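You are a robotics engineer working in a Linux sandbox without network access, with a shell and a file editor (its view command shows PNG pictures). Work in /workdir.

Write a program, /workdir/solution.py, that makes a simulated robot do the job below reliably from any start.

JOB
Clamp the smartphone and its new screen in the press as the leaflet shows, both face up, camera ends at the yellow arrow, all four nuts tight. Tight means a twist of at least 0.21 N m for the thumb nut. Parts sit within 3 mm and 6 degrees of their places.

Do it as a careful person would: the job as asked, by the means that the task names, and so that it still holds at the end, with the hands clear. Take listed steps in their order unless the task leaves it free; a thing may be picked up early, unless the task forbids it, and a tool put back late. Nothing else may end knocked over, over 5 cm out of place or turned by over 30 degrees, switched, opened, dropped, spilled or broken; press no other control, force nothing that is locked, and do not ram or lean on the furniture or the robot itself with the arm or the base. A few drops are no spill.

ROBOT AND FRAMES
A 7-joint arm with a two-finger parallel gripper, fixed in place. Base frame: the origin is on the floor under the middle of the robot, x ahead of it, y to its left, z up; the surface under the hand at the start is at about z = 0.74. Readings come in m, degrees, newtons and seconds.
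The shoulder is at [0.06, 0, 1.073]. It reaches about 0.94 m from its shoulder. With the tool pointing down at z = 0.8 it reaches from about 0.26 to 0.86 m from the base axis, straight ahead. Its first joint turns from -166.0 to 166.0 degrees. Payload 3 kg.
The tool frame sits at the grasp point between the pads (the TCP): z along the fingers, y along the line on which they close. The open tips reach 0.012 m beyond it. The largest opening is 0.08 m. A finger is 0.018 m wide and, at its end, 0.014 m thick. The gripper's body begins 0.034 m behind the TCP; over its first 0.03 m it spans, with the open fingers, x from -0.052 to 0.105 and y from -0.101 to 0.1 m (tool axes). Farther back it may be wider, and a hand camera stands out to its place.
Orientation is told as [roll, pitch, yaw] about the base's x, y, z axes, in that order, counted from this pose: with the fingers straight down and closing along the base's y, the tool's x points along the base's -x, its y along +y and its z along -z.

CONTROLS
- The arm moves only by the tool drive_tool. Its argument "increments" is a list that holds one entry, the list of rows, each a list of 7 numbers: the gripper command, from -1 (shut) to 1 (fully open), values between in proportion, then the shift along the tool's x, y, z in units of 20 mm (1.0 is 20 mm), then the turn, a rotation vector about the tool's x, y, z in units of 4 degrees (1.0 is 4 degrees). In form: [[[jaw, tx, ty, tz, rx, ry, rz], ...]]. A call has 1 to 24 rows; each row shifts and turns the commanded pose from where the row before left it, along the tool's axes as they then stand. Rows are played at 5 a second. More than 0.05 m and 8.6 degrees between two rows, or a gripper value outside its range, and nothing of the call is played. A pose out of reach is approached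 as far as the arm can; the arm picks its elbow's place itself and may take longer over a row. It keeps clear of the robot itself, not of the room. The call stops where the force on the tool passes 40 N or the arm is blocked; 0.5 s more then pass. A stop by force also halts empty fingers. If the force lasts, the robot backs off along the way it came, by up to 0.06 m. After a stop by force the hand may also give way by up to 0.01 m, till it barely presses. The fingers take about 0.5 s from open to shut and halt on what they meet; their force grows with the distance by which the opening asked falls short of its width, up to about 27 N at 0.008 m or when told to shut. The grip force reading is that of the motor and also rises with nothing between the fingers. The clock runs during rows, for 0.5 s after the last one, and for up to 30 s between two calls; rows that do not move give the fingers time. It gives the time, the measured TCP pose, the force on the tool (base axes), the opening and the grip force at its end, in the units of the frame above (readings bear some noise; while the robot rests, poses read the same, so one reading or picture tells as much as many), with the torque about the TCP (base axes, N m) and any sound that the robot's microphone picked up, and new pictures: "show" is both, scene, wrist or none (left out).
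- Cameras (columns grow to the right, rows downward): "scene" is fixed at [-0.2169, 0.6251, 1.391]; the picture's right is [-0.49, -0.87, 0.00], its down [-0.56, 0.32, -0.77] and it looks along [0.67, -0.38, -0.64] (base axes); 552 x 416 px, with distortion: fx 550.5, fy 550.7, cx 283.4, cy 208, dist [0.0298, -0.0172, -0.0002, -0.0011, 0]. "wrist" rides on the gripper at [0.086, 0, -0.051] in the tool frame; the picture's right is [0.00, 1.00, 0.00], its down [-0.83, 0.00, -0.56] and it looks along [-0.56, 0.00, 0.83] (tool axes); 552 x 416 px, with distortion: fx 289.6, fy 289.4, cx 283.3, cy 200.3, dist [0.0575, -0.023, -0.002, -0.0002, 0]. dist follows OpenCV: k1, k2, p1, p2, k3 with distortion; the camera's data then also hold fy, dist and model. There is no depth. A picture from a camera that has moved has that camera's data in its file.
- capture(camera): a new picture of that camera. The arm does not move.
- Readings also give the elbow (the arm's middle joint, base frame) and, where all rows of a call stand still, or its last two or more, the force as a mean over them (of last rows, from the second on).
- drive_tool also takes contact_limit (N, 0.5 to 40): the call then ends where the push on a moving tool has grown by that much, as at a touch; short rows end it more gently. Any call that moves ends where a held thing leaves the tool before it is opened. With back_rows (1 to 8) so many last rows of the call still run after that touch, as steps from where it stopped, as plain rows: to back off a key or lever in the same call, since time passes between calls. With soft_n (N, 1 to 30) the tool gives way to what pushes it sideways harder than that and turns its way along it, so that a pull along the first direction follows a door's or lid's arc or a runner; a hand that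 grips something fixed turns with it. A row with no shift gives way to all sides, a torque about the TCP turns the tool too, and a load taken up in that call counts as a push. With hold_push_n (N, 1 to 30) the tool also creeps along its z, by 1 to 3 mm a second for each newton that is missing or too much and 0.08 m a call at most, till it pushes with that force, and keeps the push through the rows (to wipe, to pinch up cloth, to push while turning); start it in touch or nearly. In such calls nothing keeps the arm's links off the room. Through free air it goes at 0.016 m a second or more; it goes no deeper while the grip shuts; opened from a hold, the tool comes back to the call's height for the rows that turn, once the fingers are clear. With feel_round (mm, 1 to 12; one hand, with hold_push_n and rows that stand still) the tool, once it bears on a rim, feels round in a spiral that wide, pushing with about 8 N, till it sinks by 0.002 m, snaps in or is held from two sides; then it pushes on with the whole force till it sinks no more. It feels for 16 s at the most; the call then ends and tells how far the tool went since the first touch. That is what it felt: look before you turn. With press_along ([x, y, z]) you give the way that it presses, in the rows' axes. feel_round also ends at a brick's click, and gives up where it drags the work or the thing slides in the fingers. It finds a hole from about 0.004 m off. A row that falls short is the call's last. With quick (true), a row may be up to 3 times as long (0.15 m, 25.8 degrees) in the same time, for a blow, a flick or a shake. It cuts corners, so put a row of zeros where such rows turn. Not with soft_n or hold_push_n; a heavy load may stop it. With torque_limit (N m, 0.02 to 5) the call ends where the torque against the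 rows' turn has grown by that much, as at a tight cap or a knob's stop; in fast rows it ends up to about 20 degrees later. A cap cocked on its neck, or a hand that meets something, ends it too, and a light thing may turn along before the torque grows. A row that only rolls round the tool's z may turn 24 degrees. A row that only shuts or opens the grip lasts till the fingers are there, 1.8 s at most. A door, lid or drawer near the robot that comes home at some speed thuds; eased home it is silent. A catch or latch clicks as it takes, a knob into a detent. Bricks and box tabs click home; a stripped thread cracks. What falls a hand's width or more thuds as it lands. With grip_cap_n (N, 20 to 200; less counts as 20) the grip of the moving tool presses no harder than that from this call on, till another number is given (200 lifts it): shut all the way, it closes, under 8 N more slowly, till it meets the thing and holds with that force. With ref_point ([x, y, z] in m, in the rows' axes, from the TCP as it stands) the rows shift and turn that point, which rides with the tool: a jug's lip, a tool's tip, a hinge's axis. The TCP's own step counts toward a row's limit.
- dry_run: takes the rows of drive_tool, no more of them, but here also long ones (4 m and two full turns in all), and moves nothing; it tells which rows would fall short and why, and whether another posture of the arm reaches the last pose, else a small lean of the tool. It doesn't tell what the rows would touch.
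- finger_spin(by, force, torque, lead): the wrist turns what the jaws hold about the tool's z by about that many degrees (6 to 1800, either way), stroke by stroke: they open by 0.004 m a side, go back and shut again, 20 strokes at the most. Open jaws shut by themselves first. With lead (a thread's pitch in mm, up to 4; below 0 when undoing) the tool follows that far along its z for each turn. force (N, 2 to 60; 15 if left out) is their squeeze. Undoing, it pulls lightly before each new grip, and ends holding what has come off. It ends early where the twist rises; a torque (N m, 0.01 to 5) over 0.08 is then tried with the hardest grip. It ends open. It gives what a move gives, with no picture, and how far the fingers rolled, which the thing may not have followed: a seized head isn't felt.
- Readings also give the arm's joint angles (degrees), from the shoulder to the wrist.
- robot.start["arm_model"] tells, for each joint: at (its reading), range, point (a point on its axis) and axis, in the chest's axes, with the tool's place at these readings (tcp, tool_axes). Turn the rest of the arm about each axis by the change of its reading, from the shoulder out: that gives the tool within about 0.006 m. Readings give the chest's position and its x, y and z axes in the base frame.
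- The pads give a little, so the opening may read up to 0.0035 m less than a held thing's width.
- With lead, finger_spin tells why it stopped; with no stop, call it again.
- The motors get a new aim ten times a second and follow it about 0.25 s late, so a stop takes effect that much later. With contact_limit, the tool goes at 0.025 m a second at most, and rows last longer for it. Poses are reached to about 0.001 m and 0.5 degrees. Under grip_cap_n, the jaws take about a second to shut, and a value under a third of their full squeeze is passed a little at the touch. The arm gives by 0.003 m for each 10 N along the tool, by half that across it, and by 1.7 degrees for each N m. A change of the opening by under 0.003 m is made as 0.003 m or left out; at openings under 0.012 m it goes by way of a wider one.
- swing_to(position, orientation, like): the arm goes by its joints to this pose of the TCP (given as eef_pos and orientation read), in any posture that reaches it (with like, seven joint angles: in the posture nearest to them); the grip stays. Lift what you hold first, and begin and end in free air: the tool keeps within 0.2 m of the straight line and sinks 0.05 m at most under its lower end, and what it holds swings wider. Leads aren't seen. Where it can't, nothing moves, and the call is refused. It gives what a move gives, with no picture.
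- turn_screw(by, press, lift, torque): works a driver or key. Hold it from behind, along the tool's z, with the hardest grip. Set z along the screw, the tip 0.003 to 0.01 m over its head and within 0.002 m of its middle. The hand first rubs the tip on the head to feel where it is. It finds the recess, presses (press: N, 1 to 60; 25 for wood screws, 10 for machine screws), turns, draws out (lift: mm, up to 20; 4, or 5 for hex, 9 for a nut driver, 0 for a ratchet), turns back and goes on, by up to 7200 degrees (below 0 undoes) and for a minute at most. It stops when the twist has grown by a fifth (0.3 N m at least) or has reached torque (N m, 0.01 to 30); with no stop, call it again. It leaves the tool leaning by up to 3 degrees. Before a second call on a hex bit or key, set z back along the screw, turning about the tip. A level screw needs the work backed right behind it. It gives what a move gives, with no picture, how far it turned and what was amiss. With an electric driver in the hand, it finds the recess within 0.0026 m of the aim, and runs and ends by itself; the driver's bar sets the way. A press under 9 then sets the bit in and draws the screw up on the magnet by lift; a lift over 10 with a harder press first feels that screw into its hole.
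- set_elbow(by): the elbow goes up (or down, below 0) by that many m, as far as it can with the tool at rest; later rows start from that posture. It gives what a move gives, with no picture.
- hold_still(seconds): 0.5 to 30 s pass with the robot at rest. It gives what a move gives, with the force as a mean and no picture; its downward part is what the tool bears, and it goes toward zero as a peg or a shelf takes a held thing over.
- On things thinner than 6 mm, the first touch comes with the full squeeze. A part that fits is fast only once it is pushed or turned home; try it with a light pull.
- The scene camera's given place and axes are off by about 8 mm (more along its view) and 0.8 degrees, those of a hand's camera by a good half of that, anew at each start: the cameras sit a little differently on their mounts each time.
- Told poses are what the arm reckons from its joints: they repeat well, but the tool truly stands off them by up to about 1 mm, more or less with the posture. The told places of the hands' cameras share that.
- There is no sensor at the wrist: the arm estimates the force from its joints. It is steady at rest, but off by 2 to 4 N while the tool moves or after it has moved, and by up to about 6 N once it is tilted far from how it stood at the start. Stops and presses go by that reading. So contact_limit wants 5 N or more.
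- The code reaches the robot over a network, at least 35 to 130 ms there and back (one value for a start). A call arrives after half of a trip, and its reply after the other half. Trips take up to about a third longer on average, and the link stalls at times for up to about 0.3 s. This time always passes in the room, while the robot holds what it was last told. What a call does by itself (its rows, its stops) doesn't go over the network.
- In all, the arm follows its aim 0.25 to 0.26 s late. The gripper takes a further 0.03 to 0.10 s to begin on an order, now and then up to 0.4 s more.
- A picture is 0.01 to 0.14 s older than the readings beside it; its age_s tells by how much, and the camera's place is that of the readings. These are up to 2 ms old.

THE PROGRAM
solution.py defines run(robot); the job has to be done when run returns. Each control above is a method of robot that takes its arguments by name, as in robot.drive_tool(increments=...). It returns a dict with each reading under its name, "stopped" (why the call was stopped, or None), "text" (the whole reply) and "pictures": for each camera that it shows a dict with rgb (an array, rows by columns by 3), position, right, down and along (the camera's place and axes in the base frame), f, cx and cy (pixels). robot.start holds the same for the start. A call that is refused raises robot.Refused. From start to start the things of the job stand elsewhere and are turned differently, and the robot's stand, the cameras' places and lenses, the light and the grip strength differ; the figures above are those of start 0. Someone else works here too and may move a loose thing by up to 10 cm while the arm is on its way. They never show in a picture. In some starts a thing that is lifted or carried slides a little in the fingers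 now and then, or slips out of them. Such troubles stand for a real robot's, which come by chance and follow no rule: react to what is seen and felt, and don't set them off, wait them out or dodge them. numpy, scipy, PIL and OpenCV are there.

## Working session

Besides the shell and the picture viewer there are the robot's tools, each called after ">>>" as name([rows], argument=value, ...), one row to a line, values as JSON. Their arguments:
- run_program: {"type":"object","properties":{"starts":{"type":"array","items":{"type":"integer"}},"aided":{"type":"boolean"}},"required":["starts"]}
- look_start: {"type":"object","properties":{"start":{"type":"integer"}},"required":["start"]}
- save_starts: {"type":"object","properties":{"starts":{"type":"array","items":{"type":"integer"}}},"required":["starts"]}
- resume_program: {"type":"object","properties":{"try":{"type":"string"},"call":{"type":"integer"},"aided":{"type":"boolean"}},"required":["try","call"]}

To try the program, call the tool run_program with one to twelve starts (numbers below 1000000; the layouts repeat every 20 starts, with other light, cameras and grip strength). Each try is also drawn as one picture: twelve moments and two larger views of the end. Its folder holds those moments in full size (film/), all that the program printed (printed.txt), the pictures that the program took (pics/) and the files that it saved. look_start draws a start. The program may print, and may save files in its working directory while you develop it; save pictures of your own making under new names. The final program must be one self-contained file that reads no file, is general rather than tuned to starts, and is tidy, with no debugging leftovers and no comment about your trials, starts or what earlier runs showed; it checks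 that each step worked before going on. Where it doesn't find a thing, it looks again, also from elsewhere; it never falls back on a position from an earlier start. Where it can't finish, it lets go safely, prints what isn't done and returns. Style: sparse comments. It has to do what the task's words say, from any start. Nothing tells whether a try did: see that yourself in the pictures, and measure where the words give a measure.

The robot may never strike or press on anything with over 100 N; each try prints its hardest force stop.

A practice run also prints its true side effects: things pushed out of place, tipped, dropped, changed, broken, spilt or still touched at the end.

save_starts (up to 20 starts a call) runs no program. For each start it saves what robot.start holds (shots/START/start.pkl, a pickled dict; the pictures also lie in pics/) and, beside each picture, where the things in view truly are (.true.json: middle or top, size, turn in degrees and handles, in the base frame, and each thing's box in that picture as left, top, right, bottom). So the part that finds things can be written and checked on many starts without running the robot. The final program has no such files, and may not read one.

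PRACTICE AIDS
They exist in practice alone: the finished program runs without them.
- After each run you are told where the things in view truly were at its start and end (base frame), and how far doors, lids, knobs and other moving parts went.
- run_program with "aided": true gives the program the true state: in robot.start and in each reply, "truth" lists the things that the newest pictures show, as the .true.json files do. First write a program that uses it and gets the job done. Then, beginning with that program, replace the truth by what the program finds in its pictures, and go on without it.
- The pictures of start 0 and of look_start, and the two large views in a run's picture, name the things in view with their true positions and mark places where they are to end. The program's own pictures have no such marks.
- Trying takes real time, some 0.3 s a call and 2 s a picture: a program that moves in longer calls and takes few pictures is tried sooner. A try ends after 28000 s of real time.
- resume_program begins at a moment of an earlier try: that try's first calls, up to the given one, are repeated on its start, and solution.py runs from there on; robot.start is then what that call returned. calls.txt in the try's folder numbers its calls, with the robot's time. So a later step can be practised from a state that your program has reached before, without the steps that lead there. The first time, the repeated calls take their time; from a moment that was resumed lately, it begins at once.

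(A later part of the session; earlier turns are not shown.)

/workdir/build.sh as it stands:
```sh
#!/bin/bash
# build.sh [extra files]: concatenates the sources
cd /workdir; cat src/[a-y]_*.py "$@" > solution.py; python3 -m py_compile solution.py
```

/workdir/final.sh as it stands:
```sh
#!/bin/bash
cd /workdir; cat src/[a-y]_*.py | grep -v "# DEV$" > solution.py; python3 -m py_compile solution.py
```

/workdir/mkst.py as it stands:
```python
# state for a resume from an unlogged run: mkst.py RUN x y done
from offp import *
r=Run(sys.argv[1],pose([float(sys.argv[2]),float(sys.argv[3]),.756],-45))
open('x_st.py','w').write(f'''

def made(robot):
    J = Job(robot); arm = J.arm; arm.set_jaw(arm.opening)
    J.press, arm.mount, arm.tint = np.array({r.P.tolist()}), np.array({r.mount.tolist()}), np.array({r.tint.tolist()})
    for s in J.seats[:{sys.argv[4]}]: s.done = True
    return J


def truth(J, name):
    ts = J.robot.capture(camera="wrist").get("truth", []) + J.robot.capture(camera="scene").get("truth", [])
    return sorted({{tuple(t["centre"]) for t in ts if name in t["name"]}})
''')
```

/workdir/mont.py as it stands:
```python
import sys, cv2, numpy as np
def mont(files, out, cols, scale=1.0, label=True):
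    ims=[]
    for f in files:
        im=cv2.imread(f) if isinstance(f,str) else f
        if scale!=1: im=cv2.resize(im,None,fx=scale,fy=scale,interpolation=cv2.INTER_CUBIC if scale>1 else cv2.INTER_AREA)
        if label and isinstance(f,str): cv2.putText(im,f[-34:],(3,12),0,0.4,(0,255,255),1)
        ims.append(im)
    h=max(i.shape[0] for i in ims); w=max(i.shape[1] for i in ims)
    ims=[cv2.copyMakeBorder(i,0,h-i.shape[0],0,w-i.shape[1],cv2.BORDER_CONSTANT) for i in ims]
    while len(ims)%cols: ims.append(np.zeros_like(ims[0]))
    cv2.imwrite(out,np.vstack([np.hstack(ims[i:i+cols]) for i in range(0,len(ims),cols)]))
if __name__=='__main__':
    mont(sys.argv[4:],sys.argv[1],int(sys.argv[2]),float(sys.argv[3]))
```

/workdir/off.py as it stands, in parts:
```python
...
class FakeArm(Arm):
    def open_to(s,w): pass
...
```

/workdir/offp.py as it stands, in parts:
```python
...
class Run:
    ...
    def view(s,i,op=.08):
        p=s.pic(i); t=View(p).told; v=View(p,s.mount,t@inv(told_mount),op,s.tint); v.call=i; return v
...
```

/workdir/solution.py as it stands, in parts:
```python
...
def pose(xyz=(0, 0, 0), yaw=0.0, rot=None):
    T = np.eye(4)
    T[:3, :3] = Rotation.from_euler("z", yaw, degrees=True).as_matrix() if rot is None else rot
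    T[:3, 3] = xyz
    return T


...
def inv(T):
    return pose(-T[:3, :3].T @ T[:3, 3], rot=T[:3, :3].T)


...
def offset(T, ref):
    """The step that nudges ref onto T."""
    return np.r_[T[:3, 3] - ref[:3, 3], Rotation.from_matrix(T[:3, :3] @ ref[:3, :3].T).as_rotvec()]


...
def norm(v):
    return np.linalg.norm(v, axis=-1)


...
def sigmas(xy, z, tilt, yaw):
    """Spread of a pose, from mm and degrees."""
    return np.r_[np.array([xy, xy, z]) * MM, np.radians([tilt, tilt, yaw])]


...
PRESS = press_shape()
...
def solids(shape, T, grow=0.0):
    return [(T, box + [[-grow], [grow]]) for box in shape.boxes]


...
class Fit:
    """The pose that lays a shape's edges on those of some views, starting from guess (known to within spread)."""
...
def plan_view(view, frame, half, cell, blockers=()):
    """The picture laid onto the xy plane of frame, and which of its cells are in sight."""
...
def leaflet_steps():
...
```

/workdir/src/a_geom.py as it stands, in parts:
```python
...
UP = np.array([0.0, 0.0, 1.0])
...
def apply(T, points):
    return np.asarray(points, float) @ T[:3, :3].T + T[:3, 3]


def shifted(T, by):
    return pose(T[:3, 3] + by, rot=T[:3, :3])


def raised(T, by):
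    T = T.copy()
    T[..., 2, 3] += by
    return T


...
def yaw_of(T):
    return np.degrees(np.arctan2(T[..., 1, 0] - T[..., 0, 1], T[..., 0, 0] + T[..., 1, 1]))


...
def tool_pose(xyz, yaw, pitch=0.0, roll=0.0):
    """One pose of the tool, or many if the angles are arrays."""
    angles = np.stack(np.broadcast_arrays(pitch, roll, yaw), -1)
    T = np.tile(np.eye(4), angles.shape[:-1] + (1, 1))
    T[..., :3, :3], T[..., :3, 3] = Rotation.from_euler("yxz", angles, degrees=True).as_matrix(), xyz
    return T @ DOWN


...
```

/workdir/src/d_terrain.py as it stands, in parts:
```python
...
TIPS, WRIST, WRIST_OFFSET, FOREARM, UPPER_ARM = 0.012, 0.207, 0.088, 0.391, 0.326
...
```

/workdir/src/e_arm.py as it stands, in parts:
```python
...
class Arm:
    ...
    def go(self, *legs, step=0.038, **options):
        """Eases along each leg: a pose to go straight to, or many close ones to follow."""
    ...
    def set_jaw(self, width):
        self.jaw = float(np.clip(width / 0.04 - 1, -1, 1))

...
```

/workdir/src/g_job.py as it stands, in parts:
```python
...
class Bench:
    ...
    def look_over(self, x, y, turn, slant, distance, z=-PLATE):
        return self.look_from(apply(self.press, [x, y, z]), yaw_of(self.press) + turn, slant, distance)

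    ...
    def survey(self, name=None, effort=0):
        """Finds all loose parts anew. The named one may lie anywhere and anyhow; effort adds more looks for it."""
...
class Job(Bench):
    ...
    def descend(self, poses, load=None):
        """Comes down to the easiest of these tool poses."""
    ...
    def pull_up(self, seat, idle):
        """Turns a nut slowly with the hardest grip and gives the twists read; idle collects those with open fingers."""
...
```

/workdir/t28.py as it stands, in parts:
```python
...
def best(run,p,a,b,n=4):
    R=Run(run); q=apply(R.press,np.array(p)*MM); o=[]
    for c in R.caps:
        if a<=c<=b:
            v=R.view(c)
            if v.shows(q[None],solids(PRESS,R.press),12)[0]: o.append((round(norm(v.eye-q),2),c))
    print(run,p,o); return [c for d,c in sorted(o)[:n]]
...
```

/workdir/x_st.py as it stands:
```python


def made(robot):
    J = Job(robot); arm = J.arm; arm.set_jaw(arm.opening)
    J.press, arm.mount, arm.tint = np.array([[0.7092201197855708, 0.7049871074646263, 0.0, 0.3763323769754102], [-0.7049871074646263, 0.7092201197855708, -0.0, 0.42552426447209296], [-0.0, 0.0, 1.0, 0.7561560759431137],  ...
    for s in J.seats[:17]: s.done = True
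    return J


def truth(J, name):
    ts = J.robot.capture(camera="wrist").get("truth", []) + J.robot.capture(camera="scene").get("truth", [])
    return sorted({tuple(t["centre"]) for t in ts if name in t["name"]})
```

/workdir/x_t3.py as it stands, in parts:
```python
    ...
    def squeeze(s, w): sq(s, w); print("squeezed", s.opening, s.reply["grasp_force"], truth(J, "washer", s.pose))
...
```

>>> run_program(starts=[193,197,205,206,207,209,211,212,214,215,216,218])

```text
start 193: the program ran to its end; ended at 2845 s after 1457 calls; force stops 0; side effects: none; picture: runs/072_start193/film.png
truly, at the start (base frame, m): end fence middle [0.174, 0.548, 0.75], turned -127.0 degrees; end fence middle [0.456, 0.135, 0.75], turned -35.0 degrees; red silicone pad middle [0.426, 0.558, 0.753], turned -51.0 degrees; open smartphone middle [0.357, 0.502, 0.754], turned -51.0 degrees; new screen middle [0.288, 0.446, 0.752], turned -51.0 degrees; green foam pad middle [0.748, 0.236, 0.753], turned -41.0 degrees; pressure block middle [0.69, 0.168, 0.755], turned -41.0 degrees; clamp bar middle [0.377, 0.206, 0.745], turned 17.0 degrees; clamp bar middle [0.428, 0.308, 0.745], turned 45.0 degrees; washer middle [0.185, 0.443, 0.752], turned -51.0 degrees; washer middle [0.211, 0.41, 0.752], turned -51.0 degrees; washer middle [0.238, 0.378, 0.752], turned -51.0 degrees; washer middle [0.264, 0.345, 0.752], turned -51.0 degrees; thumb nut middle [0.56, 0.203, 0.747], turned 25.0 degrees; thumb nut middle [0.614, 0.053, 0.751], turned -38.0 degrees; thumb nut middle [0.509, 0.051, 0.75], turned -52.0 degrees
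truly, at the end (base frame, m): end fence middle [0.471, 0.402, 0.766], turned 135.0 degrees; end fence middle [0.565, 0.309, 0.766], turned -45.0 degrees; red silicone pad middle [0.517, 0.355, 0.757], turned -45.0 degrees; open smartphone middle [0.518, 0.355, 0.762], turned -44.0 degrees; green foam pad middle [0.518, 0.356, 0.769], turned -45.0 degrees; pressure block middle [0.518, 0.356, 0.775], turned -45.0 degrees; clamp bar middle [0.491, 0.382, 0.784], turned -45.0 degrees; clamp bar middle [0.544, 0.329, 0.784], turned -45.0 degrees; thumb nut middle [0.58, 0.364, 0.798], turned -41.0 degrees; thumb nut middle [0.455, 0.347, 0.798], turned -104.0 degrees; thumb nut middle [0.509, 0.293, 0.798], turned -121.0 degrees; thumb nut middle [0.526, 0.417, 0.798], turned 130.0 degrees; leaflet middle [0.719, 0.52, 0.873], turned -40.0 degrees; parts mat middle [0.666, 0.14, 0.745], turned -41.0 degrees; parts mat middle [0.329, 0.479, 0.745], turned -51.0 degrees
Setback with the fence: the fence isn't where it was.
Setback with the red pad: the arm stopped on its way (stopped in row 6: the held thing left the tool; the commanded pose is now the measured one).
Setback with the washer: the arm stopped on its way (stopped in row 10: the held thing left the tool; the commanded pose is now the measured one).
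Done: the press is assembled, and the nuts take [0.27 0.26 0.22 0.22] N m.

start 197: the program ran to its end; ended at 1810 s after 843 calls; force stops 0; side effects: none; picture: runs/072_start197/film.png
truly, at the start (base frame, m): end fence middle [0.351, 0.357, 0.75], turned 131.0 degrees; end fence middle [0.453, 0.368, 0.75], turned 50.0 degrees; red silicone pad middle [0.427, 0.617, 0.753], turned -45.0 degrees; open smartphone middle [0.364, 0.554, 0.754], turned -45.0 degrees; new screen middle [0.301, 0.491, 0.752], turned -45.0 degrees; green foam pad middle [0.762, 0.294, 0.753], turned -47.0 degrees; pressure block middle [0.697, 0.234, 0.755], turned -47.0 degrees; clamp bar middle [0.349, 0.258, 0.745], turned 48.0 degrees; clamp bar middle [0.455, 0.279, 0.745], turned 54.0 degrees; washer middle [0.198, 0.478, 0.752], turned -45.0 degrees; washer middle [0.228, 0.448, 0.752], turned -45.0 degrees; washer middle [0.258, 0.419, 0.752], turned -45.0 degrees; washer middle [0.287, 0.389, 0.752], turned -45.0 degrees; thumb nut middle [0.588, 0.19, 0.751], turned 3.0 degrees; thumb nut middle [0.682, 0.054, 0.747], turned -5.0 degrees; thumb nut middle [0.588, 0.111, 0.751], turned -168.0 degrees
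truly, at the end (base frame, m): end fence middle [0.506, 0.437, 0.766], turned 135.0 degrees; end fence middle [0.6, 0.343, 0.766], turned -45.0 degrees; green foam pad middle [0.553, 0.39, 0.771], turned -45.0 degrees; pressure block middle [0.553, 0.39, 0.777], turned -45.0 degrees; clamp bar middle [0.526, 0.417, 0.786], turned -45.0 degrees; clamp bar middle [0.58, 0.363, 0.786], turned -45.0 degrees; thumb nut middle [0.491, 0.382, 0.8], turned 1.0 degrees; thumb nut middle [0.561, 0.453, 0.8], turned 24.0 degrees; thumb nut middle [0.615, 0.399, 0.8], turned -167.0 degrees; thumb nut middle [0.544, 0.328, 0.8], turned -113.0 degrees; leaflet middle [0.805, 0.514, 0.873], turned -52.0 degrees; parts mat middle [0.67, 0.209, 0.745], turned -47.0 degrees; parts mat middle [0.338, 0.528, 0.745], turned -45.0 degrees
Setback with the fence: the arm stopped on its way (stopped in row 5: the held thing left the tool; the commanded pose is now the measured one).
Setback with the screen: the screen slipped out.
Setback with the nut: the arm stopped on its way (stopped in row 10: the held thing left the tool; the commanded pose is now the measured one).
Setback with the nut: the arm stopped on its way (stopped in row 5: the held thing left the tool; the commanded pose is now the measured one).
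Setback with the nut: the arm stopped on its way (stopped in row 10: the held thing left the tool; the commanded pose is now the measured one).
Done: the press is assembled, and the nuts take [0.27 0.31 0.34 0.28] N m.

start 205: the program ran to its end; ended at 1783 s after 743 calls; force stops 0; side effects: none; picture: runs/072_start205/film.png
truly, at the start (base frame, m): end fence middle [0.253, 0.387, 0.75], turned 135.0 degrees; end fence middle [0.375, 0.207, 0.75], turned 146.0 degrees; red silicone pad middle [0.322, 0.615, 0.753], turned -45.0 degrees; open smartphone middle [0.259, 0.552, 0.754], turned -45.0 degrees; new screen middle [0.196, 0.489, 0.752], turned -45.0 degrees; green foam pad middle [0.66, 0.306, 0.753], turned -45.0 degrees; pressure block middle [0.597, 0.243, 0.755], turned -45.0 degrees; clamp bar middle [0.293, 0.296, 0.745], turned 45.0 degrees; clamp bar middle [0.361, 0.339, 0.745], turned 15.0 degrees; washer middle [0.094, 0.476, 0.752], turned -45.0 degrees; washer middle [0.124, 0.446, 0.752], turned -45.0 degrees; washer middle [0.153, 0.416, 0.752], turned -45.0 degrees; washer middle [0.183, 0.387, 0.752], turned -45.0 degrees; thumb nut middle [0.554, 0.153, 0.751], turned 71.0 degrees; thumb nut middle [0.576, 0.091, 0.747], turned 88.0 degrees; thumb nut middle [0.445, 0.116, 0.751], turned -13.0 degrees
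truly, at the end (base frame, m): end fence middle [0.399, 0.473, 0.766], turned 135.0 degrees; end fence middle [0.494, 0.379, 0.766], turned -45.0 degrees; red silicone pad middle [0.446, 0.426, 0.757], turned -45.0 degrees; new screen middle [0.446, 0.425, 0.766], turned -45.0 degrees; green foam pad middle [0.446, 0.426, 0.769], turned -45.0 degrees; pressure block middle [0.447, 0.426, 0.775], turned -45.0 degrees; clamp bar middle [0.42, 0.453, 0.784], turned -45.0 degrees; clamp bar middle [0.474, 0.399, 0.784], turned -45.0 degrees; thumb nut middle [0.384, 0.417, 0.798], turned 20.0 degrees; thumb nut middle [0.455, 0.488, 0.798], turned 67.0 degrees; thumb nut middle [0.438, 0.364, 0.798], turned -76.0 degrees; thumb nut middle [0.509, 0.434, 0.798], turned -130.0 degrees; leaflet middle [0.712, 0.526, 0.873], turned -43.0 degrees; parts mat middle [0.571, 0.217, 0.745], turned -45.0 degrees; parts mat middle [0.233, 0.526, 0.745], turned -45.0 degrees
Setback with the bar: the bar isn't where it was.
Setback with the nut: the arm stopped on its way (stopped in row 7: the held thing left the tool; the commanded pose is now the measured one).
Setback with the nut: the arm stopped on its way (stopped in row 14: the held thing left the tool; the commanded pose is now the measured one).
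Done: the press is assembled, and the nuts take [0.61 0.71 0.46 0.68] N m.

start 206: the program ran to its end; ended at 1547 s after 691 calls; force stops 0; side effects: none; picture: runs/072_start206/film.png
truly, at the start (base frame, m): end fence middle [0.168, 0.616, 0.75], turned -64.0 degrees; end fence middle [0.493, 0.276, 0.75], turned -34.0 degrees; red silicone pad middle [0.443, 0.673, 0.753], turned -46.0 degrees; open smartphone middle [0.378, 0.611, 0.754], turned -46.0 degrees; new screen middle [0.314, 0.55, 0.752], turned -46.0 degrees; green foam pad middle [0.771, 0.332, 0.753], turned -44.0 degrees; pressure block middle [0.709, 0.269, 0.755], turned -44.0 degrees; clamp bar middle [0.363, 0.332, 0.745], turned 51.0 degrees; clamp bar middle [0.439, 0.392, 0.745], turned -138.0 degrees; washer middle [0.211, 0.538, 0.752], turned -46.0 degrees; washer middle [0.24, 0.508, 0.752], turned -46.0 degrees; washer middle [0.269, 0.478, 0.752], turned -46.0 degrees; washer middle [0.299, 0.447, 0.752], turned -46.0 degrees; thumb nut middle [0.611, 0.268, 0.751], turned -130.0 degrees; thumb nut middle [0.717, 0.171, 0.751], turned -111.0 degrees; thumb nut middle [0.542, 0.189, 0.751], turned 106.0 degrees
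truly, at the end (base frame, m): end fence middle [0.506, 0.509, 0.766], turned 135.0 degrees; end fence middle [0.6, 0.414, 0.766], turned -45.0 degrees; green foam pad middle [0.554, 0.461, 0.769], turned -45.0 degrees; pressure block middle [0.554, 0.462, 0.775], turned -45.0 degrees; clamp bar middle [0.527, 0.488, 0.784], turned -45.0 degrees; clamp bar middle [0.579, 0.434, 0.784], turned 135.0 degrees; thumb nut middle [0.615, 0.47, 0.798], turned 152.0 degrees; thumb nut middle [0.561, 0.523, 0.798], turned -127.0 degrees; thumb nut middle [0.491, 0.453, 0.798], turned 53.0 degrees; thumb nut middle [0.544, 0.399, 0.799], turned -132.0 degrees; leaflet middle [0.758, 0.623, 0.873], turned -55.0 degrees; parts mat middle [0.683, 0.243, 0.745], turned -44.0 degrees; parts mat middle [0.352, 0.586, 0.745], turned -46.0 degrees
Done: the press is assembled, and the nuts take [0.4  0.39 0.38 0.48] N m.

start 207: the program ran to its end; ended at 1604 s after 701 calls; force stops 0; side effects: none; picture: runs/072_start207/film.png
truly, at the start (base frame, m): end fence middle [0.289, 0.286, 0.75], turned -150.0 degrees; end fence middle [0.365, 0.223, 0.75], turned -40.0 degrees; red silicone pad middle [0.329, 0.628, 0.753], turned -44.0 degrees; open smartphone middle [0.267, 0.564, 0.754], turned -44.0 degrees; new screen middle [0.205, 0.501, 0.752], turned -44.0 degrees; green foam pad middle [0.66, 0.306, 0.753], turned -45.0 degrees; pressure block middle [0.597, 0.243, 0.755], turned -45.0 degrees; clamp bar middle [0.426, 0.322, 0.745], turned 37.0 degrees; clamp bar middle [0.334, 0.346, 0.745], turned 46.0 degrees; washer middle [0.102, 0.486, 0.752], turned -44.0 degrees; washer middle [0.132, 0.457, 0.752], turned -44.0 degrees; washer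 middle [0.162, 0.427, 0.752], turned -44.0 degrees; washer middle [0.192, 0.398, 0.752], turned -44.0 degrees; thumb nut middle [0.482, 0.237, 0.751], turned -125.0 degrees; thumb nut middle [0.516, 0.124, 0.751], turned -33.0 degrees; thumb nut middle [0.47, 0.103, 0.751], turned -56.0 degrees
truly, at the end (base frame, m): end fence middle [0.4, 0.473, 0.766], turned 135.0 degrees; end fence middle [0.494, 0.379, 0.766], turned -45.0 degrees; open smartphone middle [0.447, 0.426, 0.762], turned -45.0 degrees; pressure block middle [0.447, 0.425, 0.775], turned -45.0 degrees; clamp bar middle [0.42, 0.453, 0.784], turned -45.0 degrees; clamp bar middle [0.475, 0.399, 0.784], turned -45.0 degrees; thumb nut middle [0.385, 0.417, 0.798], turned 171.0 degrees; thumb nut middle [0.509, 0.434, 0.798], turned -52.0 degrees; thumb nut middle [0.455, 0.488, 0.798], turned -104.0 degrees; thumb nut middle [0.438, 0.363, 0.798], turned -27.0 degrees; leaflet middle [0.648, 0.594, 0.873], turned -48.0 degrees; parts mat middle [0.571, 0.217, 0.745], turned -45.0 degrees; parts mat middle [0.241, 0.538, 0.745], turned -44.0 degrees
Done: the press is assembled, and the nuts take [0.29 0.35 0.29 0.33] N m.

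start 209: the program ran to its end; ended at 1798 s after 815 calls; force stops 0; side effects: none; picture: runs/072_start209/film.png
truly, at the start (base frame, m): end fence middle [0.587, -0.004, 0.75], turned 82.0 degrees; end fence middle [0.557, -0.195, 0.75], turned -67.0 degrees; red silicone pad middle [0.805, 0.128, 0.753], turned -90.0 degrees; open smartphone middle [0.716, 0.128, 0.754], turned -90.0 degrees; new screen middle [0.627, 0.128, 0.752], turned -90.0 degrees; green foam pad middle [0.783, -0.35, 0.753], turned -90.0 degrees; pressure block middle [0.694, -0.35, 0.755], turned -90.0 degrees; clamp bar middle [0.479, 0.004, 0.745], turned 4.0 degrees; clamp bar middle [0.542, -0.09, 0.745], turned 91.0 degrees; washer middle [0.545, 0.192, 0.752], turned -90.0 degrees; washer middle [0.545, 0.15, 0.752], turned -90.0 degrees; washer middle [0.545, 0.108, 0.752], turned -90.0 degrees; washer middle [0.545, 0.066, 0.752], turned -90.0 degrees; thumb nut middle [0.588, -0.333, 0.751], turned 73.0 degrees; thumb nut middle [0.605, -0.384, 0.751], turned -90.0 degrees; thumb nut middle [0.487, -0.305, 0.75], turned 133.0 degrees
truly, at the end (base frame, m): end fence middle [0.717, -0.048, 0.766], turned 90.0 degrees; end fence middle [0.718, -0.182, 0.766], turned -90.0 degrees; open smartphone middle [0.716, -0.115, 0.762], turned -90.0 degrees; new screen middle [0.718, -0.114, 0.766], turned -90.0 degrees; green foam pad middle [0.718, -0.116, 0.769], turned -90.0 degrees; pressure block middle [0.718, -0.115, 0.775], turned -90.0 degrees; clamp bar middle [0.718, -0.153, 0.784], turned -90.0 degrees; clamp bar middle [0.718, -0.078, 0.784], turned 90.0 degrees; thumb nut middle [0.767, -0.153, 0.798], turned 53.0 degrees; thumb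 nut middle [0.667, -0.077, 0.798], turned -145.0 degrees; thumb nut middle [0.667, -0.153, 0.798], turned 76.0 degrees; thumb nut middle [0.767, -0.077, 0.798], turned -54.0 degrees; leaflet middle [0.995, -0.159, 0.873], turned -81.0 degrees; parts mat middle [0.657, -0.35, 0.745], turned -90.0 degrees; parts mat middle [0.679, 0.128, 0.745], turned -90.0 degrees
Setback with the red pad: the arm stopped on its way (stopped in row 23: the held thing left the tool; the commanded pose is now the measured one).
Setback with the phone: the arm stopped on its way (stopped in row 7: the held thing left the tool; the commanded pose is now the measured one).
Setback with the nut: the arm stopped on its way (stopped in row 9: the held thing left the tool; the commanded pose is now the measured one).
Setback with the nut: the arm stopped on its way (stopped in row 18: the held thing left the tool; the commanded pose is now the measured one).
Done: the press is assembled, and the nuts take [0.36 0.41 0.39 0.46] N m.

start 211: the program ran to its end; ended at 1650 s after 730 calls; force stops 0; side effects: none; picture: runs/072_start211/film.png
truly, at the start (base frame, m): end fence middle [0.311, 0.345, 0.75], turned 127.0 degrees; end fence middle [0.395, 0.219, 0.75], turned -53.0 degrees; red silicone pad middle [0.363, 0.607, 0.753], turned -47.0 degrees; open smartphone middle [0.297, 0.546, 0.754], turned -47.0 degrees; new screen middle [0.232, 0.486, 0.752], turned -47.0 degrees; green foam pad middle [0.707, 0.261, 0.753], turned -42.0 degrees; pressure block middle [0.648, 0.195, 0.755], turned -42.0 degrees; clamp bar middle [0.355, 0.257, 0.745], turned 132.0 degrees; clamp bar middle [0.431, 0.328, 0.745], turned -138.0 degrees; washer middle [0.129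, 0.477, 0.752], turned -47.0 degrees; washer middle [0.157, 0.446, 0.752], turned -47.0 degrees; washer middle [0.186, 0.415, 0.752], turned -47.0 degrees; washer middle [0.214, 0.384, 0.752], turned -47.0 degrees; thumb nut middle [0.527, 0.154, 0.751], turned -70.0 degrees; thumb nut middle [0.612, 0.077, 0.751], turned 34.0 degrees; thumb nut middle [0.505, 0.052, 0.751], turned 68.0 degrees
truly, at the end (base frame, m): end fence middle [0.435, 0.437, 0.766], turned 135.0 degrees; end fence middle [0.53, 0.343, 0.766], turned -45.0 degrees; red silicone pad middle [0.483, 0.389, 0.757], turned -45.0 degrees; open smartphone middle [0.482, 0.39, 0.762], turned -45.0 degrees; green foam pad middle [0.481, 0.391, 0.769], turned -44.0 degrees; pressure block middle [0.483, 0.391, 0.775], turned -45.0 degrees; clamp bar middle [0.456, 0.417, 0.784], turned 135.0 degrees; clamp bar middle [0.509, 0.365, 0.784], turned 135.0 degrees; thumb nut middle [0.42, 0.382, 0.798], turned -134.0 degrees; thumb nut middle [0.491, 0.453, 0.798], turned -129.0 degrees; thumb nut middle [0.544, 0.399, 0.798], turned 34.0 degrees; thumb nut middle [0.474, 0.328, 0.799], turned -41.0 degrees; leaflet middle [0.699, 0.572, 0.873], turned -47.0 degrees; parts mat middle [0.623, 0.168, 0.745], turned -42.0 degrees; parts mat middle [0.27, 0.521, 0.745], turned -47.0 degrees
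Done: the press is assembled, and the nuts take [0.45 0.47 0.43 0.42] N m.

start 212: the program ran to its end; ended at 1566 s after 743 calls; force stops 0; side effects: none; picture: runs/072_start212/film.png
truly, at the start (base frame, m): end fence middle [0.365, 0.345, 0.75], turned -62.0 degrees; end fence middle [0.511, 0.157, 0.75], turned -47.0 degrees; red silicone pad middle [0.44, 0.62, 0.753], turned -42.0 degrees; open smartphone middle [0.38, 0.555, 0.754], turned -42.0 degrees; new screen middle [0.32, 0.489, 0.752], turned -42.0 degrees; green foam pad middle [0.787, 0.246, 0.753], turned -46.0 degrees; pressure block middle [0.723, 0.184, 0.755], turned -46.0 degrees; clamp bar middle [0.404, 0.2, 0.745], turned 47.0 degrees; clamp bar middle [0.441, 0.266, 0.745], turned 46.0 degrees; washer middle [0.219, 0.471, 0.752], turned -42.0 degrees; washer middle [0.25, 0.443, 0.752], turned -42.0 degrees; washer middle [0.281, 0.414, 0.752], turned -42.0 degrees; washer middle [0.312, 0.386, 0.752], turned -42.0 degrees; thumb nut middle [0.581, 0.239, 0.747], turned 173.0 degrees; thumb nut middle [0.649, 0.106, 0.751], turned 23.0 degrees; thumb nut middle [0.541, 0.076, 0.75], turned -68.0 degrees
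truly, at the end (base frame, m): end fence middle [0.506, 0.438, 0.766], turned 135.0 degrees; end fence middle [0.6, 0.343, 0.766], turned -45.0 degrees; new screen middle [0.552, 0.39, 0.768], turned -45.0 degrees; green foam pad middle [0.552, 0.391, 0.771], turned -45.0 degrees; pressure block middle [0.554, 0.391, 0.777], turned -45.0 degrees; clamp bar middle [0.58, 0.364, 0.786], turned -45.0 degrees; clamp bar middle [0.526, 0.417, 0.786], turned -45.0 degrees; thumb nut middle [0.491, 0.382, 0.8], turned 169.0 degrees; thumb nut middle [0.615, 0.399, 0.8], turned 24.0 degrees; thumb nut middle [0.544, 0.328, 0.8], turned -73.0 degrees; thumb nut middle [0.561, 0.453, 0.8], turned 177.0 degrees; leaflet middle [0.785, 0.477, 0.873], turned -44.0 degrees; parts mat middle [0.696, 0.159, 0.745], turned -46.0 degrees; parts mat middle [0.355, 0.527, 0.745], turned -42.0 degrees
Setback with the bar: the bar isn't where it was.
Done: the press is assembled, and the nuts take [0.33 0.41 0.35 0.37] N m.

start 214: the program ran to its end; ended at 1546 s after 704 calls; force stops 0; side effects: none; picture: runs/072_start214/film.png
truly, at the start (base frame, m): end fence middle [0.144, 0.648, 0.75], turned 90.0 degrees; end fence middle [0.443, 0.267, 0.75], turned -45.0 degrees; red silicone pad middle [0.373, 0.645, 0.753], turned -50.0 degrees; open smartphone middle [0.305, 0.587, 0.754], turned -50.0 degrees; new screen middle [0.237, 0.529, 0.752], turned -50.0 degrees; green foam pad middle [0.672, 0.338, 0.753], turned -45.0 degrees; pressure block middle [0.609, 0.275, 0.755], turned -45.0 degrees; clamp bar middle [0.312, 0.308, 0.745], turned 60.0 degrees; clamp bar middle [0.389, 0.346, 0.745], turned 28.0 degrees; washer middle [0.134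, 0.524, 0.752], turned -50.0 degrees; washer middle [0.161, 0.492, 0.752], turned -50.0 degrees; washer middle [0.189, 0.46, 0.752], turned -50.0 degrees; washer middle [0.216, 0.428, 0.752], turned -50.0 degrees; thumb nut middle [0.492, 0.247, 0.751], turned 122.0 degrees; thumb nut middle [0.592, 0.204, 0.751], turned 134.0 degrees; thumb nut middle [0.435, 0.173, 0.751], turned 1.0 degrees
truly, at the end (base frame, m): end fence middle [0.529, 0.415, 0.766], turned -45.0 degrees; end fence middle [0.435, 0.509, 0.766], turned 135.0 degrees; open smartphone middle [0.482, 0.462, 0.762], turned -45.0 degrees; green foam pad middle [0.482, 0.462, 0.769], turned -45.0 degrees; pressure block middle [0.482, 0.462, 0.775], turned -45.0 degrees; clamp bar middle [0.455, 0.488, 0.784], turned -45.0 degrees; clamp bar middle [0.51, 0.435, 0.784], turned -45.0 degrees; thumb nut middle [0.544, 0.47, 0.798], turned 53.0 degrees; thumb nut middle [0.42, 0.453, 0.798], turned 78.0 degrees; thumb nut middle [0.491, 0.523, 0.798], turned -124.0 degrees; thumb nut middle [0.474, 0.399, 0.798], turned -75.0 degrees; leaflet middle [0.71, 0.6, 0.873], turned -47.0 degrees; parts mat middle [0.583, 0.249, 0.745], turned -45.0 degrees; parts mat middle [0.277, 0.563, 0.745], turned -50.0 degrees
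Done: the press is assembled, and the nuts take [0.29 0.27 0.28 0.28] N m.

start 215: the program ran to its end; ended at 1637 s after 719 calls; force stops 0; side effects: none; picture: runs/072_start215/film.png
truly, at the start (base frame, m): end fence middle [0.17, 0.566, 0.75], turned 128.0 degrees; end fence middle [0.383, 0.258, 0.75], turned 35.0 degrees; red silicone pad middle [0.417, 0.574, 0.753], turned -46.0 degrees; open smartphone middle [0.353, 0.512, 0.754], turned -46.0 degrees; new screen middle [0.289, 0.451, 0.752], turned -46.0 degrees; green foam pad middle [0.762, 0.286, 0.753], turned -42.0 degrees; pressure block middle [0.702, 0.22, 0.755], turned -42.0 degrees; clamp bar middle [0.658, 0.429, 0.745], turned -129.0 degrees; clamp bar middle [0.481, 0.199, 0.745], turned 112.0 degrees; washer middle [0.186, 0.439, 0.752], turned -46.0 degrees; washer middle [0.215, 0.409, 0.752], turned -46.0 degrees; washer middle [0.245, 0.379, 0.752], turned -46.0 degrees; washer middle [0.274, 0.348, 0.752], turned -46.0 degrees; thumb nut middle [0.633, 0.153, 0.751], turned 59.0 degrees; thumb nut middle [0.757, 0.101, 0.747], turned -45.0 degrees; thumb nut middle [0.639, 0.043, 0.751], turned 117.0 degrees
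truly, at the end (base frame, m): end fence middle [0.506, 0.438, 0.766], turned 135.0 degrees; end fence middle [0.6, 0.344, 0.766], turned -45.0 degrees; red silicone pad middle [0.553, 0.39, 0.757], turned -45.0 degrees; open smartphone middle [0.553, 0.391, 0.762], turned -45.0 degrees; pressure block middle [0.552, 0.391, 0.775], turned -45.0 degrees; clamp bar middle [0.579, 0.363, 0.785], turned 135.0 degrees; clamp bar middle [0.526, 0.417, 0.784], turned 135.0 degrees; thumb nut middle [0.615, 0.399, 0.798], turned 35.0 degrees; thumb nut middle [0.561, 0.453, 0.798], turned -161.0 degrees; thumb nut middle [0.491, 0.382, 0.798], turned 70.0 degrees; thumb nut middle [0.544, 0.328, 0.799], turned 112.0 degrees; leaflet middle [0.758, 0.518, 0.873], turned -46.0 degrees; parts mat middle [0.678, 0.192, 0.745], turned -42.0 degrees; parts mat middle [0.328, 0.488, 0.745], turned -46.0 degrees
Done: the press is assembled, and the nuts take [0.44 0.53 0.48 0.48] N m.

start 216: the program ran to its end; ended at 2338 s after 1329 calls; force stops 0; side effects: none; picture: runs/072_start216/film.png
truly, at the start (base frame, m): end fence middle [0.198, 0.634, 0.75], turned 160.0 degrees; end fence middle [0.496, 0.256, 0.75], turned -58.0 degrees; red silicone pad middle [0.434, 0.645, 0.753], turned -43.0 degrees; open smartphone middle [0.374, 0.58, 0.754], turned -43.0 degrees; new screen middle [0.313, 0.515, 0.752], turned -43.0 degrees; green foam pad middle [0.777, 0.338, 0.753], turned -42.0 degrees; pressure block middle [0.718, 0.272, 0.755], turned -42.0 degrees; clamp bar middle [0.402, 0.316, 0.745], turned 12.0 degrees; clamp bar middle [0.477, 0.38, 0.745], turned 46.0 degrees; washer middle [0.211, 0.498, 0.752], turned -43.0 degrees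; washer middle [0.242, 0.469, 0.752], turned -43.0 degrees; washer middle [0.272, 0.44, 0.752], turned -43.0 degrees; washer middle [0.303, 0.412, 0.752], turned -43.0 degrees; thumb nut middle [0.563, 0.306, 0.747], turned 91.0 degrees; thumb nut middle [0.688, 0.21, 0.751], turned 93.0 degrees; thumb nut middle [0.55, 0.187, 0.751], turned -47.0 degrees
truly, at the end (base frame, m): end fence middle [0.506, 0.508, 0.766], turned 135.0 degrees; end fence middle [0.6, 0.415, 0.766], turned -45.0 degrees; open smartphone middle [0.553, 0.461, 0.762], turned -45.0 degrees; new screen middle [0.553, 0.462, 0.766], turned -44.0 degrees; pressure block middle [0.553, 0.462, 0.775], turned -45.0 degrees; clamp bar middle [0.526, 0.488, 0.784], turned -46.0 degrees; clamp bar middle [0.579, 0.434, 0.784], turned -45.0 degrees; thumb nut middle [0.615, 0.47, 0.798], turned 43.0 degrees; thumb nut middle [0.491, 0.453, 0.798], turned 44.0 degrees; thumb nut middle [0.561, 0.523, 0.798], turned -97.0 degrees; thumb nut middle [0.544, 0.399, 0.798], turned -163.0 degrees; leaflet middle [0.768, 0.593, 0.873], turned -42.0 degrees; parts mat middle [0.693, 0.244, 0.745], turned -42.0 degrees; parts mat middle [0.348, 0.553, 0.745], turned -43.0 degrees
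Done: the press is assembled, and the nuts take [0.29 0.29 0.24 0.28] N m.

start 218: the program ran to its end; ended at 1694 s after 771 calls; force stops 0; side effects: none; picture: runs/072_start218/film.png
truly, at the start (base frame, m): end fence middle [0.467, 0.276, 0.75], turned 48.0 degrees; end fence middle [0.553, 0.235, 0.75], turned -81.0 degrees; red silicone pad middle [0.529, 0.67, 0.753], turned -43.0 degrees; open smartphone middle [0.468, 0.605, 0.754], turned -43.0 degrees; new screen middle [0.407, 0.54, 0.752], turned -43.0 degrees; green foam pad middle [0.837, 0.342, 0.753], turned -45.0 degrees; pressure block middle [0.774, 0.279, 0.755], turned -45.0 degrees; clamp bar middle [0.459, 0.362, 0.745], turned 39.0 degrees; clamp bar middle [0.55, 0.377, 0.745], turned -119.0 degrees; washer middle [0.305, 0.523, 0.752], turned -43.0 degrees; washer middle [0.336, 0.494, 0.752], turned -43.0 degrees; washer middle [0.366, 0.466, 0.752], turned -43.0 degrees; washer middle [0.397, 0.437, 0.752], turned -43.0 degrees; thumb nut middle [0.701, 0.265, 0.751], turned 152.0 degrees; thumb nut middle [0.827, 0.197, 0.747], turned -7.0 degrees; thumb nut middle [0.639, 0.192, 0.751], turned -45.0 degrees
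truly, at the end (base frame, m): end fence middle [0.577, 0.508, 0.766], turned 135.0 degrees; end fence middle [0.671, 0.414, 0.766], turned -45.0 degrees; red silicone pad middle [0.623, 0.461, 0.757], turned -45.0 degrees; open smartphone middle [0.624, 0.462, 0.762], turned -45.0 degrees; pressure block middle [0.625, 0.46, 0.775], turned -45.0 degrees; clamp bar middle [0.597, 0.487, 0.784], turned -45.0 degrees; clamp bar middle [0.65, 0.434, 0.784], turned 135.0 degrees; thumb nut middle [0.632, 0.523, 0.798], turned 54.0 degrees; thumb nut middle [0.615, 0.399, 0.798], turned -87.0 degrees; thumb nut middle [0.686, 0.47, 0.798], turned -69.0 degrees; thumb nut middle [0.561, 0.453, 0.798], turned 173.0 degrees; parts mat middle [0.747, 0.252, 0.745], turned -45.0 degrees; leaflet middle [0.867, 0.601, 0.873], turned -39.0 degrees; parts mat middle [0.443, 0.578, 0.745], turned -43.0 degrees
Setback with the nut: the arm stopped on its way (stopped in row 12: the held thing left the tool; the commanded pose is now the measured one).
Done: the press is assembled, and the nuts take [0.26 0.3  0.23 0.24] N m.
```

```bash
cd /workdir; python3 mont.py v/a.png 4 0.7 $(for d in runs/072_start*; do ls $d/pics/*_wrist.png | sort -t/ -k4 -n | tail -1; done)
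for s in 212 197 214 207; do awk -v d=$s '{if($4=="finger_spin")o=o" "int($2-p);p=$2}END{print d,o}' runs/072_start$s/calls.txt; done; tail -1 runs/072_start212/calls.txt
python3 mkst.py 072_start212 .553 .3905 17
cat > x_t5.py <<'E'


def dev_main(robot):
    J = made(robot); arm = J.arm
    J.survey(); print(truth(J, "bar"), truth(J, "block"))
    for seat, w in ((J.seats[7], .022), (J.seats[8], .022), (J.seats[6], .059)):
        T = J.press @ seat.pose
        arm.set_jaw(w + .012)
        J.descend(np.array([tool_pose(apply(T, [0, 0, .002 + TIPS]), yaw_of(T) + 90 * (w < .03) + t) for t in (0, 180)]))
        arm.squeeze(w - .012); a, p = arm.aim, arm.pose; f = np.array(arm.reply["wrist_force"])
        for way in (UP, T[:3, 0], -T[:3, 0]):
            arm.go(shifted(a, way * (.004 if way[2] > .5 else .002)), step=.001)
            print(seat.kind, (arm.pose - p)[:3, 3] @ way * 1e3, (np.array(arm.reply["wrist_force"]) - f) @ way)
            arm.go(a)
        arm.open_to(w + .012); arm.go(raised(arm.aim, .08))
    def yaws():
        J.look_over(0, 0, 90, 0, .25)
        return sorted((t["centre"], t["yaw"]) for t in robot.capture(camera="wrist")["truth"] if "thumb" in t["name"])
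    print(yaws())
    for seat in J.nuts:
        idle = []; t = J.pull_up(seat, idle); print(np.array(t) - np.mean(idle))
    arm.go(raised(arm.aim, .08)); print(yaws())
E
./build.sh x_dev.py x_st.py x_t5.py
```

```text
212  51 39 51 47 51 49 51 48 8 9 15 15 36 9 18 27 9
197  51 40 50 48 51 48 50 49 9 9 9 9 27 38 18 19
214  50 47 50 47 51 47 51 39 9 9 9 9 9 9 9 9 9 9 22 23
207  52 40 51 48 51 48 52 40 9 9 9 9 9 9 9 9 9 24 9 25
743 1565.8 s drive_tool
6 [ 3.587  4.487 -9.879 -3.875  1.012  6.677] [0.552 0.391 0.755] -45.078858729711065
```

View /workdir/v/a.png

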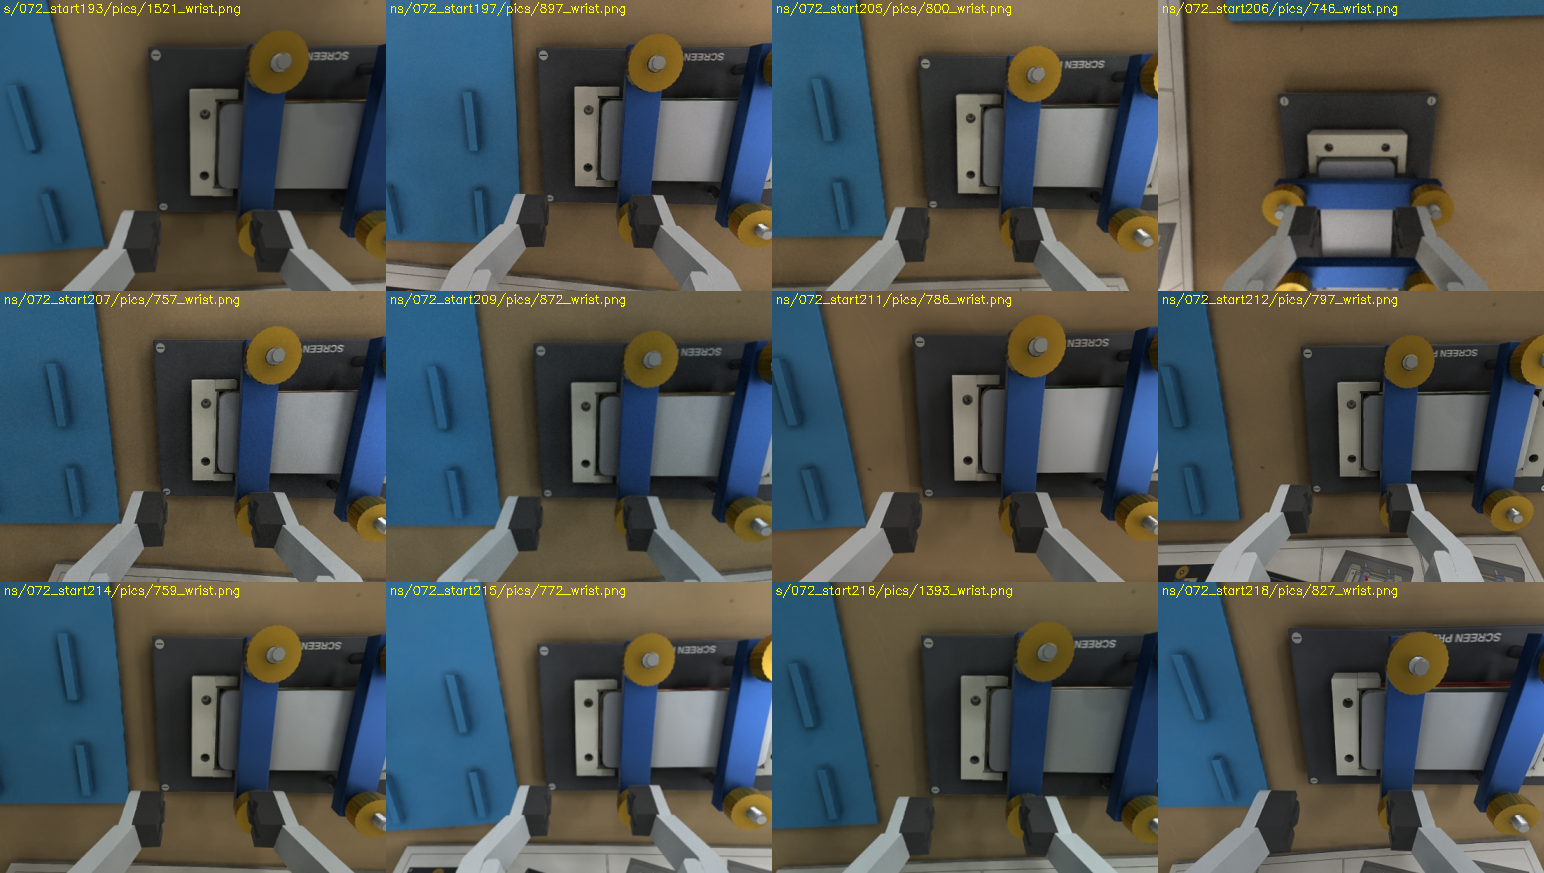

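>>> resume_program(try="072_start212", call=743, aided=true)

```text
start 212: the program ran to its end; ended at 1761 s after 163 calls; force stops 0; side effects: none; picture: runs/073_start212/film.png
truly, at the start (base frame, m): end fence middle [0.365, 0.345, 0.75], turned -62.0 degrees; end fence middle [0.511, 0.157, 0.75], turned -47.0 degrees; red silicone pad middle [0.44, 0.62, 0.753], turned -42.0 degrees; open smartphone middle [0.38, 0.555, 0.754], turned -42.0 degrees; new screen middle [0.32, 0.489, 0.752], turned -42.0 degrees; green foam pad middle [0.787, 0.246, 0.753], turned -46.0 degrees; pressure block middle [0.723, 0.184, 0.755], turned -46.0 degrees; clamp bar middle [0.404, 0.2, 0.745], turned 47.0 degrees; clamp bar middle [0.441, 0.266, 0.745], turned 46.0 degrees; washer middle [0.219, 0.471, 0.752], turned -42.0 degrees; washer middle [0.25, 0.443, 0.752], turned -42.0 degrees; washer middle [0.281, 0.414, 0.752], turned -42.0 degrees; washer middle [0.312, 0.386, 0.752], turned -42.0 degrees; thumb nut middle [0.581, 0.239, 0.747], turned 173.0 degrees; thumb nut middle [0.649, 0.106, 0.751], turned 23.0 degrees; thumb nut middle [0.541, 0.076, 0.75], turned -68.0 degrees
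truly, at the end (base frame, m): end fence middle [0.506, 0.438, 0.766], turned 135.0 degrees; end fence middle [0.599, 0.343, 0.766], turned -45.0 degrees; green foam pad middle [0.552, 0.39, 0.771], turned -45.0 degrees; pressure block middle [0.553, 0.39, 0.777], turned -45.0 degrees; clamp bar middle [0.58, 0.364, 0.786], turned -45.0 degrees; clamp bar middle [0.526, 0.417, 0.786], turned -45.0 degrees; thumb nut middle [0.491, 0.382, 0.8], turned 168.0 degrees; thumb nut middle [0.615, 0.399, 0.8], turned 23.0 degrees; thumb nut middle [0.544, 0.328, 0.8], turned -74.0 degrees; thumb nut middle [0.561, 0.453, 0.8], turned 176.0 degrees; leaflet middle [0.785, 0.477, 0.873], turned -44.0 degrees; parts mat middle [0.355, 0.527, 0.745], turned -42.0 degrees; parts mat middle [0.696, 0.159, 0.745], turned -46.0 degrees; scrap tray middle [0.302, 0.684, 0.754], turned -45.0 degrees
[(0.526, 0.417, 0.786), (0.58, 0.364, 0.786)] [(0.554, 0.391, 0.777)]
bar 0.0 -7.8
bar 0.0 -5.1594415580112685
bar 0.07061328892359092 -3.0369553570383148
bar 0.0 -8.200000000000001
bar 0.0 -4.239911646474964
bar 0.07061328892359092 -1.9071427342607352
block 0.0 -8.9
block 0.07080793336478101 -4.099269001951337
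block -0.07061328892359092 -2.265075289908481
[([0.491, 0.382, 0.8], 169.0), ([0.544, 0.328, 0.8], -73.0), ([0.561, 0.453, 0.8], 177.0), ([0.615, 0.399, 0.8], 24.0)]
[ 0.2   0.18  0.13 -0.02  0.34  0.2   0.14  0.03  0.02 -0.13  0.16  0.35  0.33  0.3 ]
[ 0.05 -0.03  0.35  0.23  0.13  0.26  0.1   0.07  0.22  0.4   0.26  0.1   0.01 -0.03]
[ 0.04  0.03  0.16  0.32  0.22  0.11  0.03 -0.01  0.11  0.48  0.29  0.17  0.17  0.03]
[0.21 0.08 0.19 0.51 0.44 0.47 0.31 0.28 0.26 0.74 0.51 0.4  0.37 0.34]
[([0.491, 0.382, 0.8], 168.0), ([0.544, 0.328, 0.8], -74.0), ([0.561, 0.453, 0.8], 176.0), ([0.615, 0.399, 0.8], 23.0)]
troubles: []
calls 164 real 469 robot 1760.8
```

```bash
cd /workdir && ./final.sh && cmp solution.py runs/072_start218/solution.py && cmp solution.py final_v4.py && echo "solution.py = the build of run 072"
cat > t80.py <<'E'
from offp import *
C={193:(.518,.3555,-45),197:(.553,.39,-45),205:(.4465,.426,-45),206:(.553,.4615,-45),207:(.447,.426,-45),209:(.7175,-.115,-90),211:(.4825,.39,-45),212:(.553,.3905,-45),214:(.482,.462,-45),215:(.553,.391,-45),216:(.553,.4615,-45),218:(.624,.461,-45)}
ims=[]
for n,(x,y,a) in C.items():
    r=Run(f'072_start{n}',pose([x,y,.756],a)); S=leaflet_steps(); best={}
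    for i in r.ids:
        v=r.view(i,.067); p=apply(inv(r.P),v.tool[:3,3])
        for k in (3,4,9,10,11,12):
            s=S[k]
            if norm(p[:2]-s.pose[:2,3])<(.06 if k<5 else .02) and .075+.035*(k>5)<p[2]<.16:
                f=Fit(s.shape,r.P@s.pose,[v],sigmas(2,2,2,2),solids(PRESS,r.P))
                if f.paint>.6 and f.support>(best[k].support if k in best else 0): best[k]=f
    print(n,[f"{best[k].support:.2f}/{norm(offset(best[k].pose,r.P@S[k].pose)[:2])*1e3:.1f}mm" if k in best else '-' for k in (3,4,9,10,11,12)])
    for k in (3,4):
        im=np.clip(plan_view(best[k].views[0],r.P@pose([0,0,.012]),(.125,.06),.00066)[0][::-1,:,::-1]*1.25,0,255).astype(np.uint8).copy()
        cv2.putText(im,str(n),(3,14),0,.5,(0,255,255),1); ims.append(im)
mont(ims,'v/a.png',4)
E
python3 t80.py | grep "mm"
```

```text
solution.py = the build of run 072
193 ['0.92/0.5mm', '0.87/0.8mm', '0.81/0.7mm', '0.88/0.8mm', '0.85/0.9mm', '1.00/0.5mm']
197 ['0.97/0.2mm', '0.91/0.5mm', '0.90/0.3mm', '0.90/0.6mm', '0.89/0.5mm', '0.90/0.3mm']
205 ['0.93/0.6mm', '0.90/0.3mm', '0.84/0.4mm', '0.84/0.9mm', '0.84/0.5mm', '0.84/0.3mm']
206 ['0.85/0.5mm', '0.78/0.9mm', '0.83/1.2mm', '0.87/0.7mm', '0.84/0.8mm', '0.86/0.9mm']
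207 ['0.96/0.3mm', '0.88/0.5mm', '0.85/0.3mm', '0.99/0.6mm', '0.82/0.5mm', '0.91/0.1mm']
209 ['0.93/0.7mm', '0.88/1.2mm', '0.83/0.6mm', '0.87/1.1mm', '0.83/0.6mm', '0.74/0.6mm']
211 ['0.93/0.8mm', '0.92/0.3mm', '0.89/0.7mm', '0.91/0.5mm', '0.85/0.5mm', '0.94/0.1mm']
212 ['0.93/0.6mm', '0.91/0.2mm', '0.86/0.7mm', '0.84/0.1mm', '0.85/0.4mm', '0.88/0.8mm']
214 ['0.95/0.6mm', '0.91/0.2mm', '0.87/0.2mm', '0.84/0.9mm', '0.75/0.4mm', '0.85/0.7mm']
215 ['0.88/0.6mm', '0.85/0.2mm', '0.83/0.8mm', '0.77/0.8mm', '0.73/0.7mm', '0.75/0.7mm']
216 ['0.91/0.1mm', '0.90/0.9mm', '0.82/0.4mm', '0.87/0.7mm', '0.99/0.7mm', '0.79/1.6mm']
218 ['0.94/0.7mm', '0.92/0.6mm', '0.91/0.7mm', '0.90/0.6mm', '0.88/0.5mm', '0.98/0.6mm']
```

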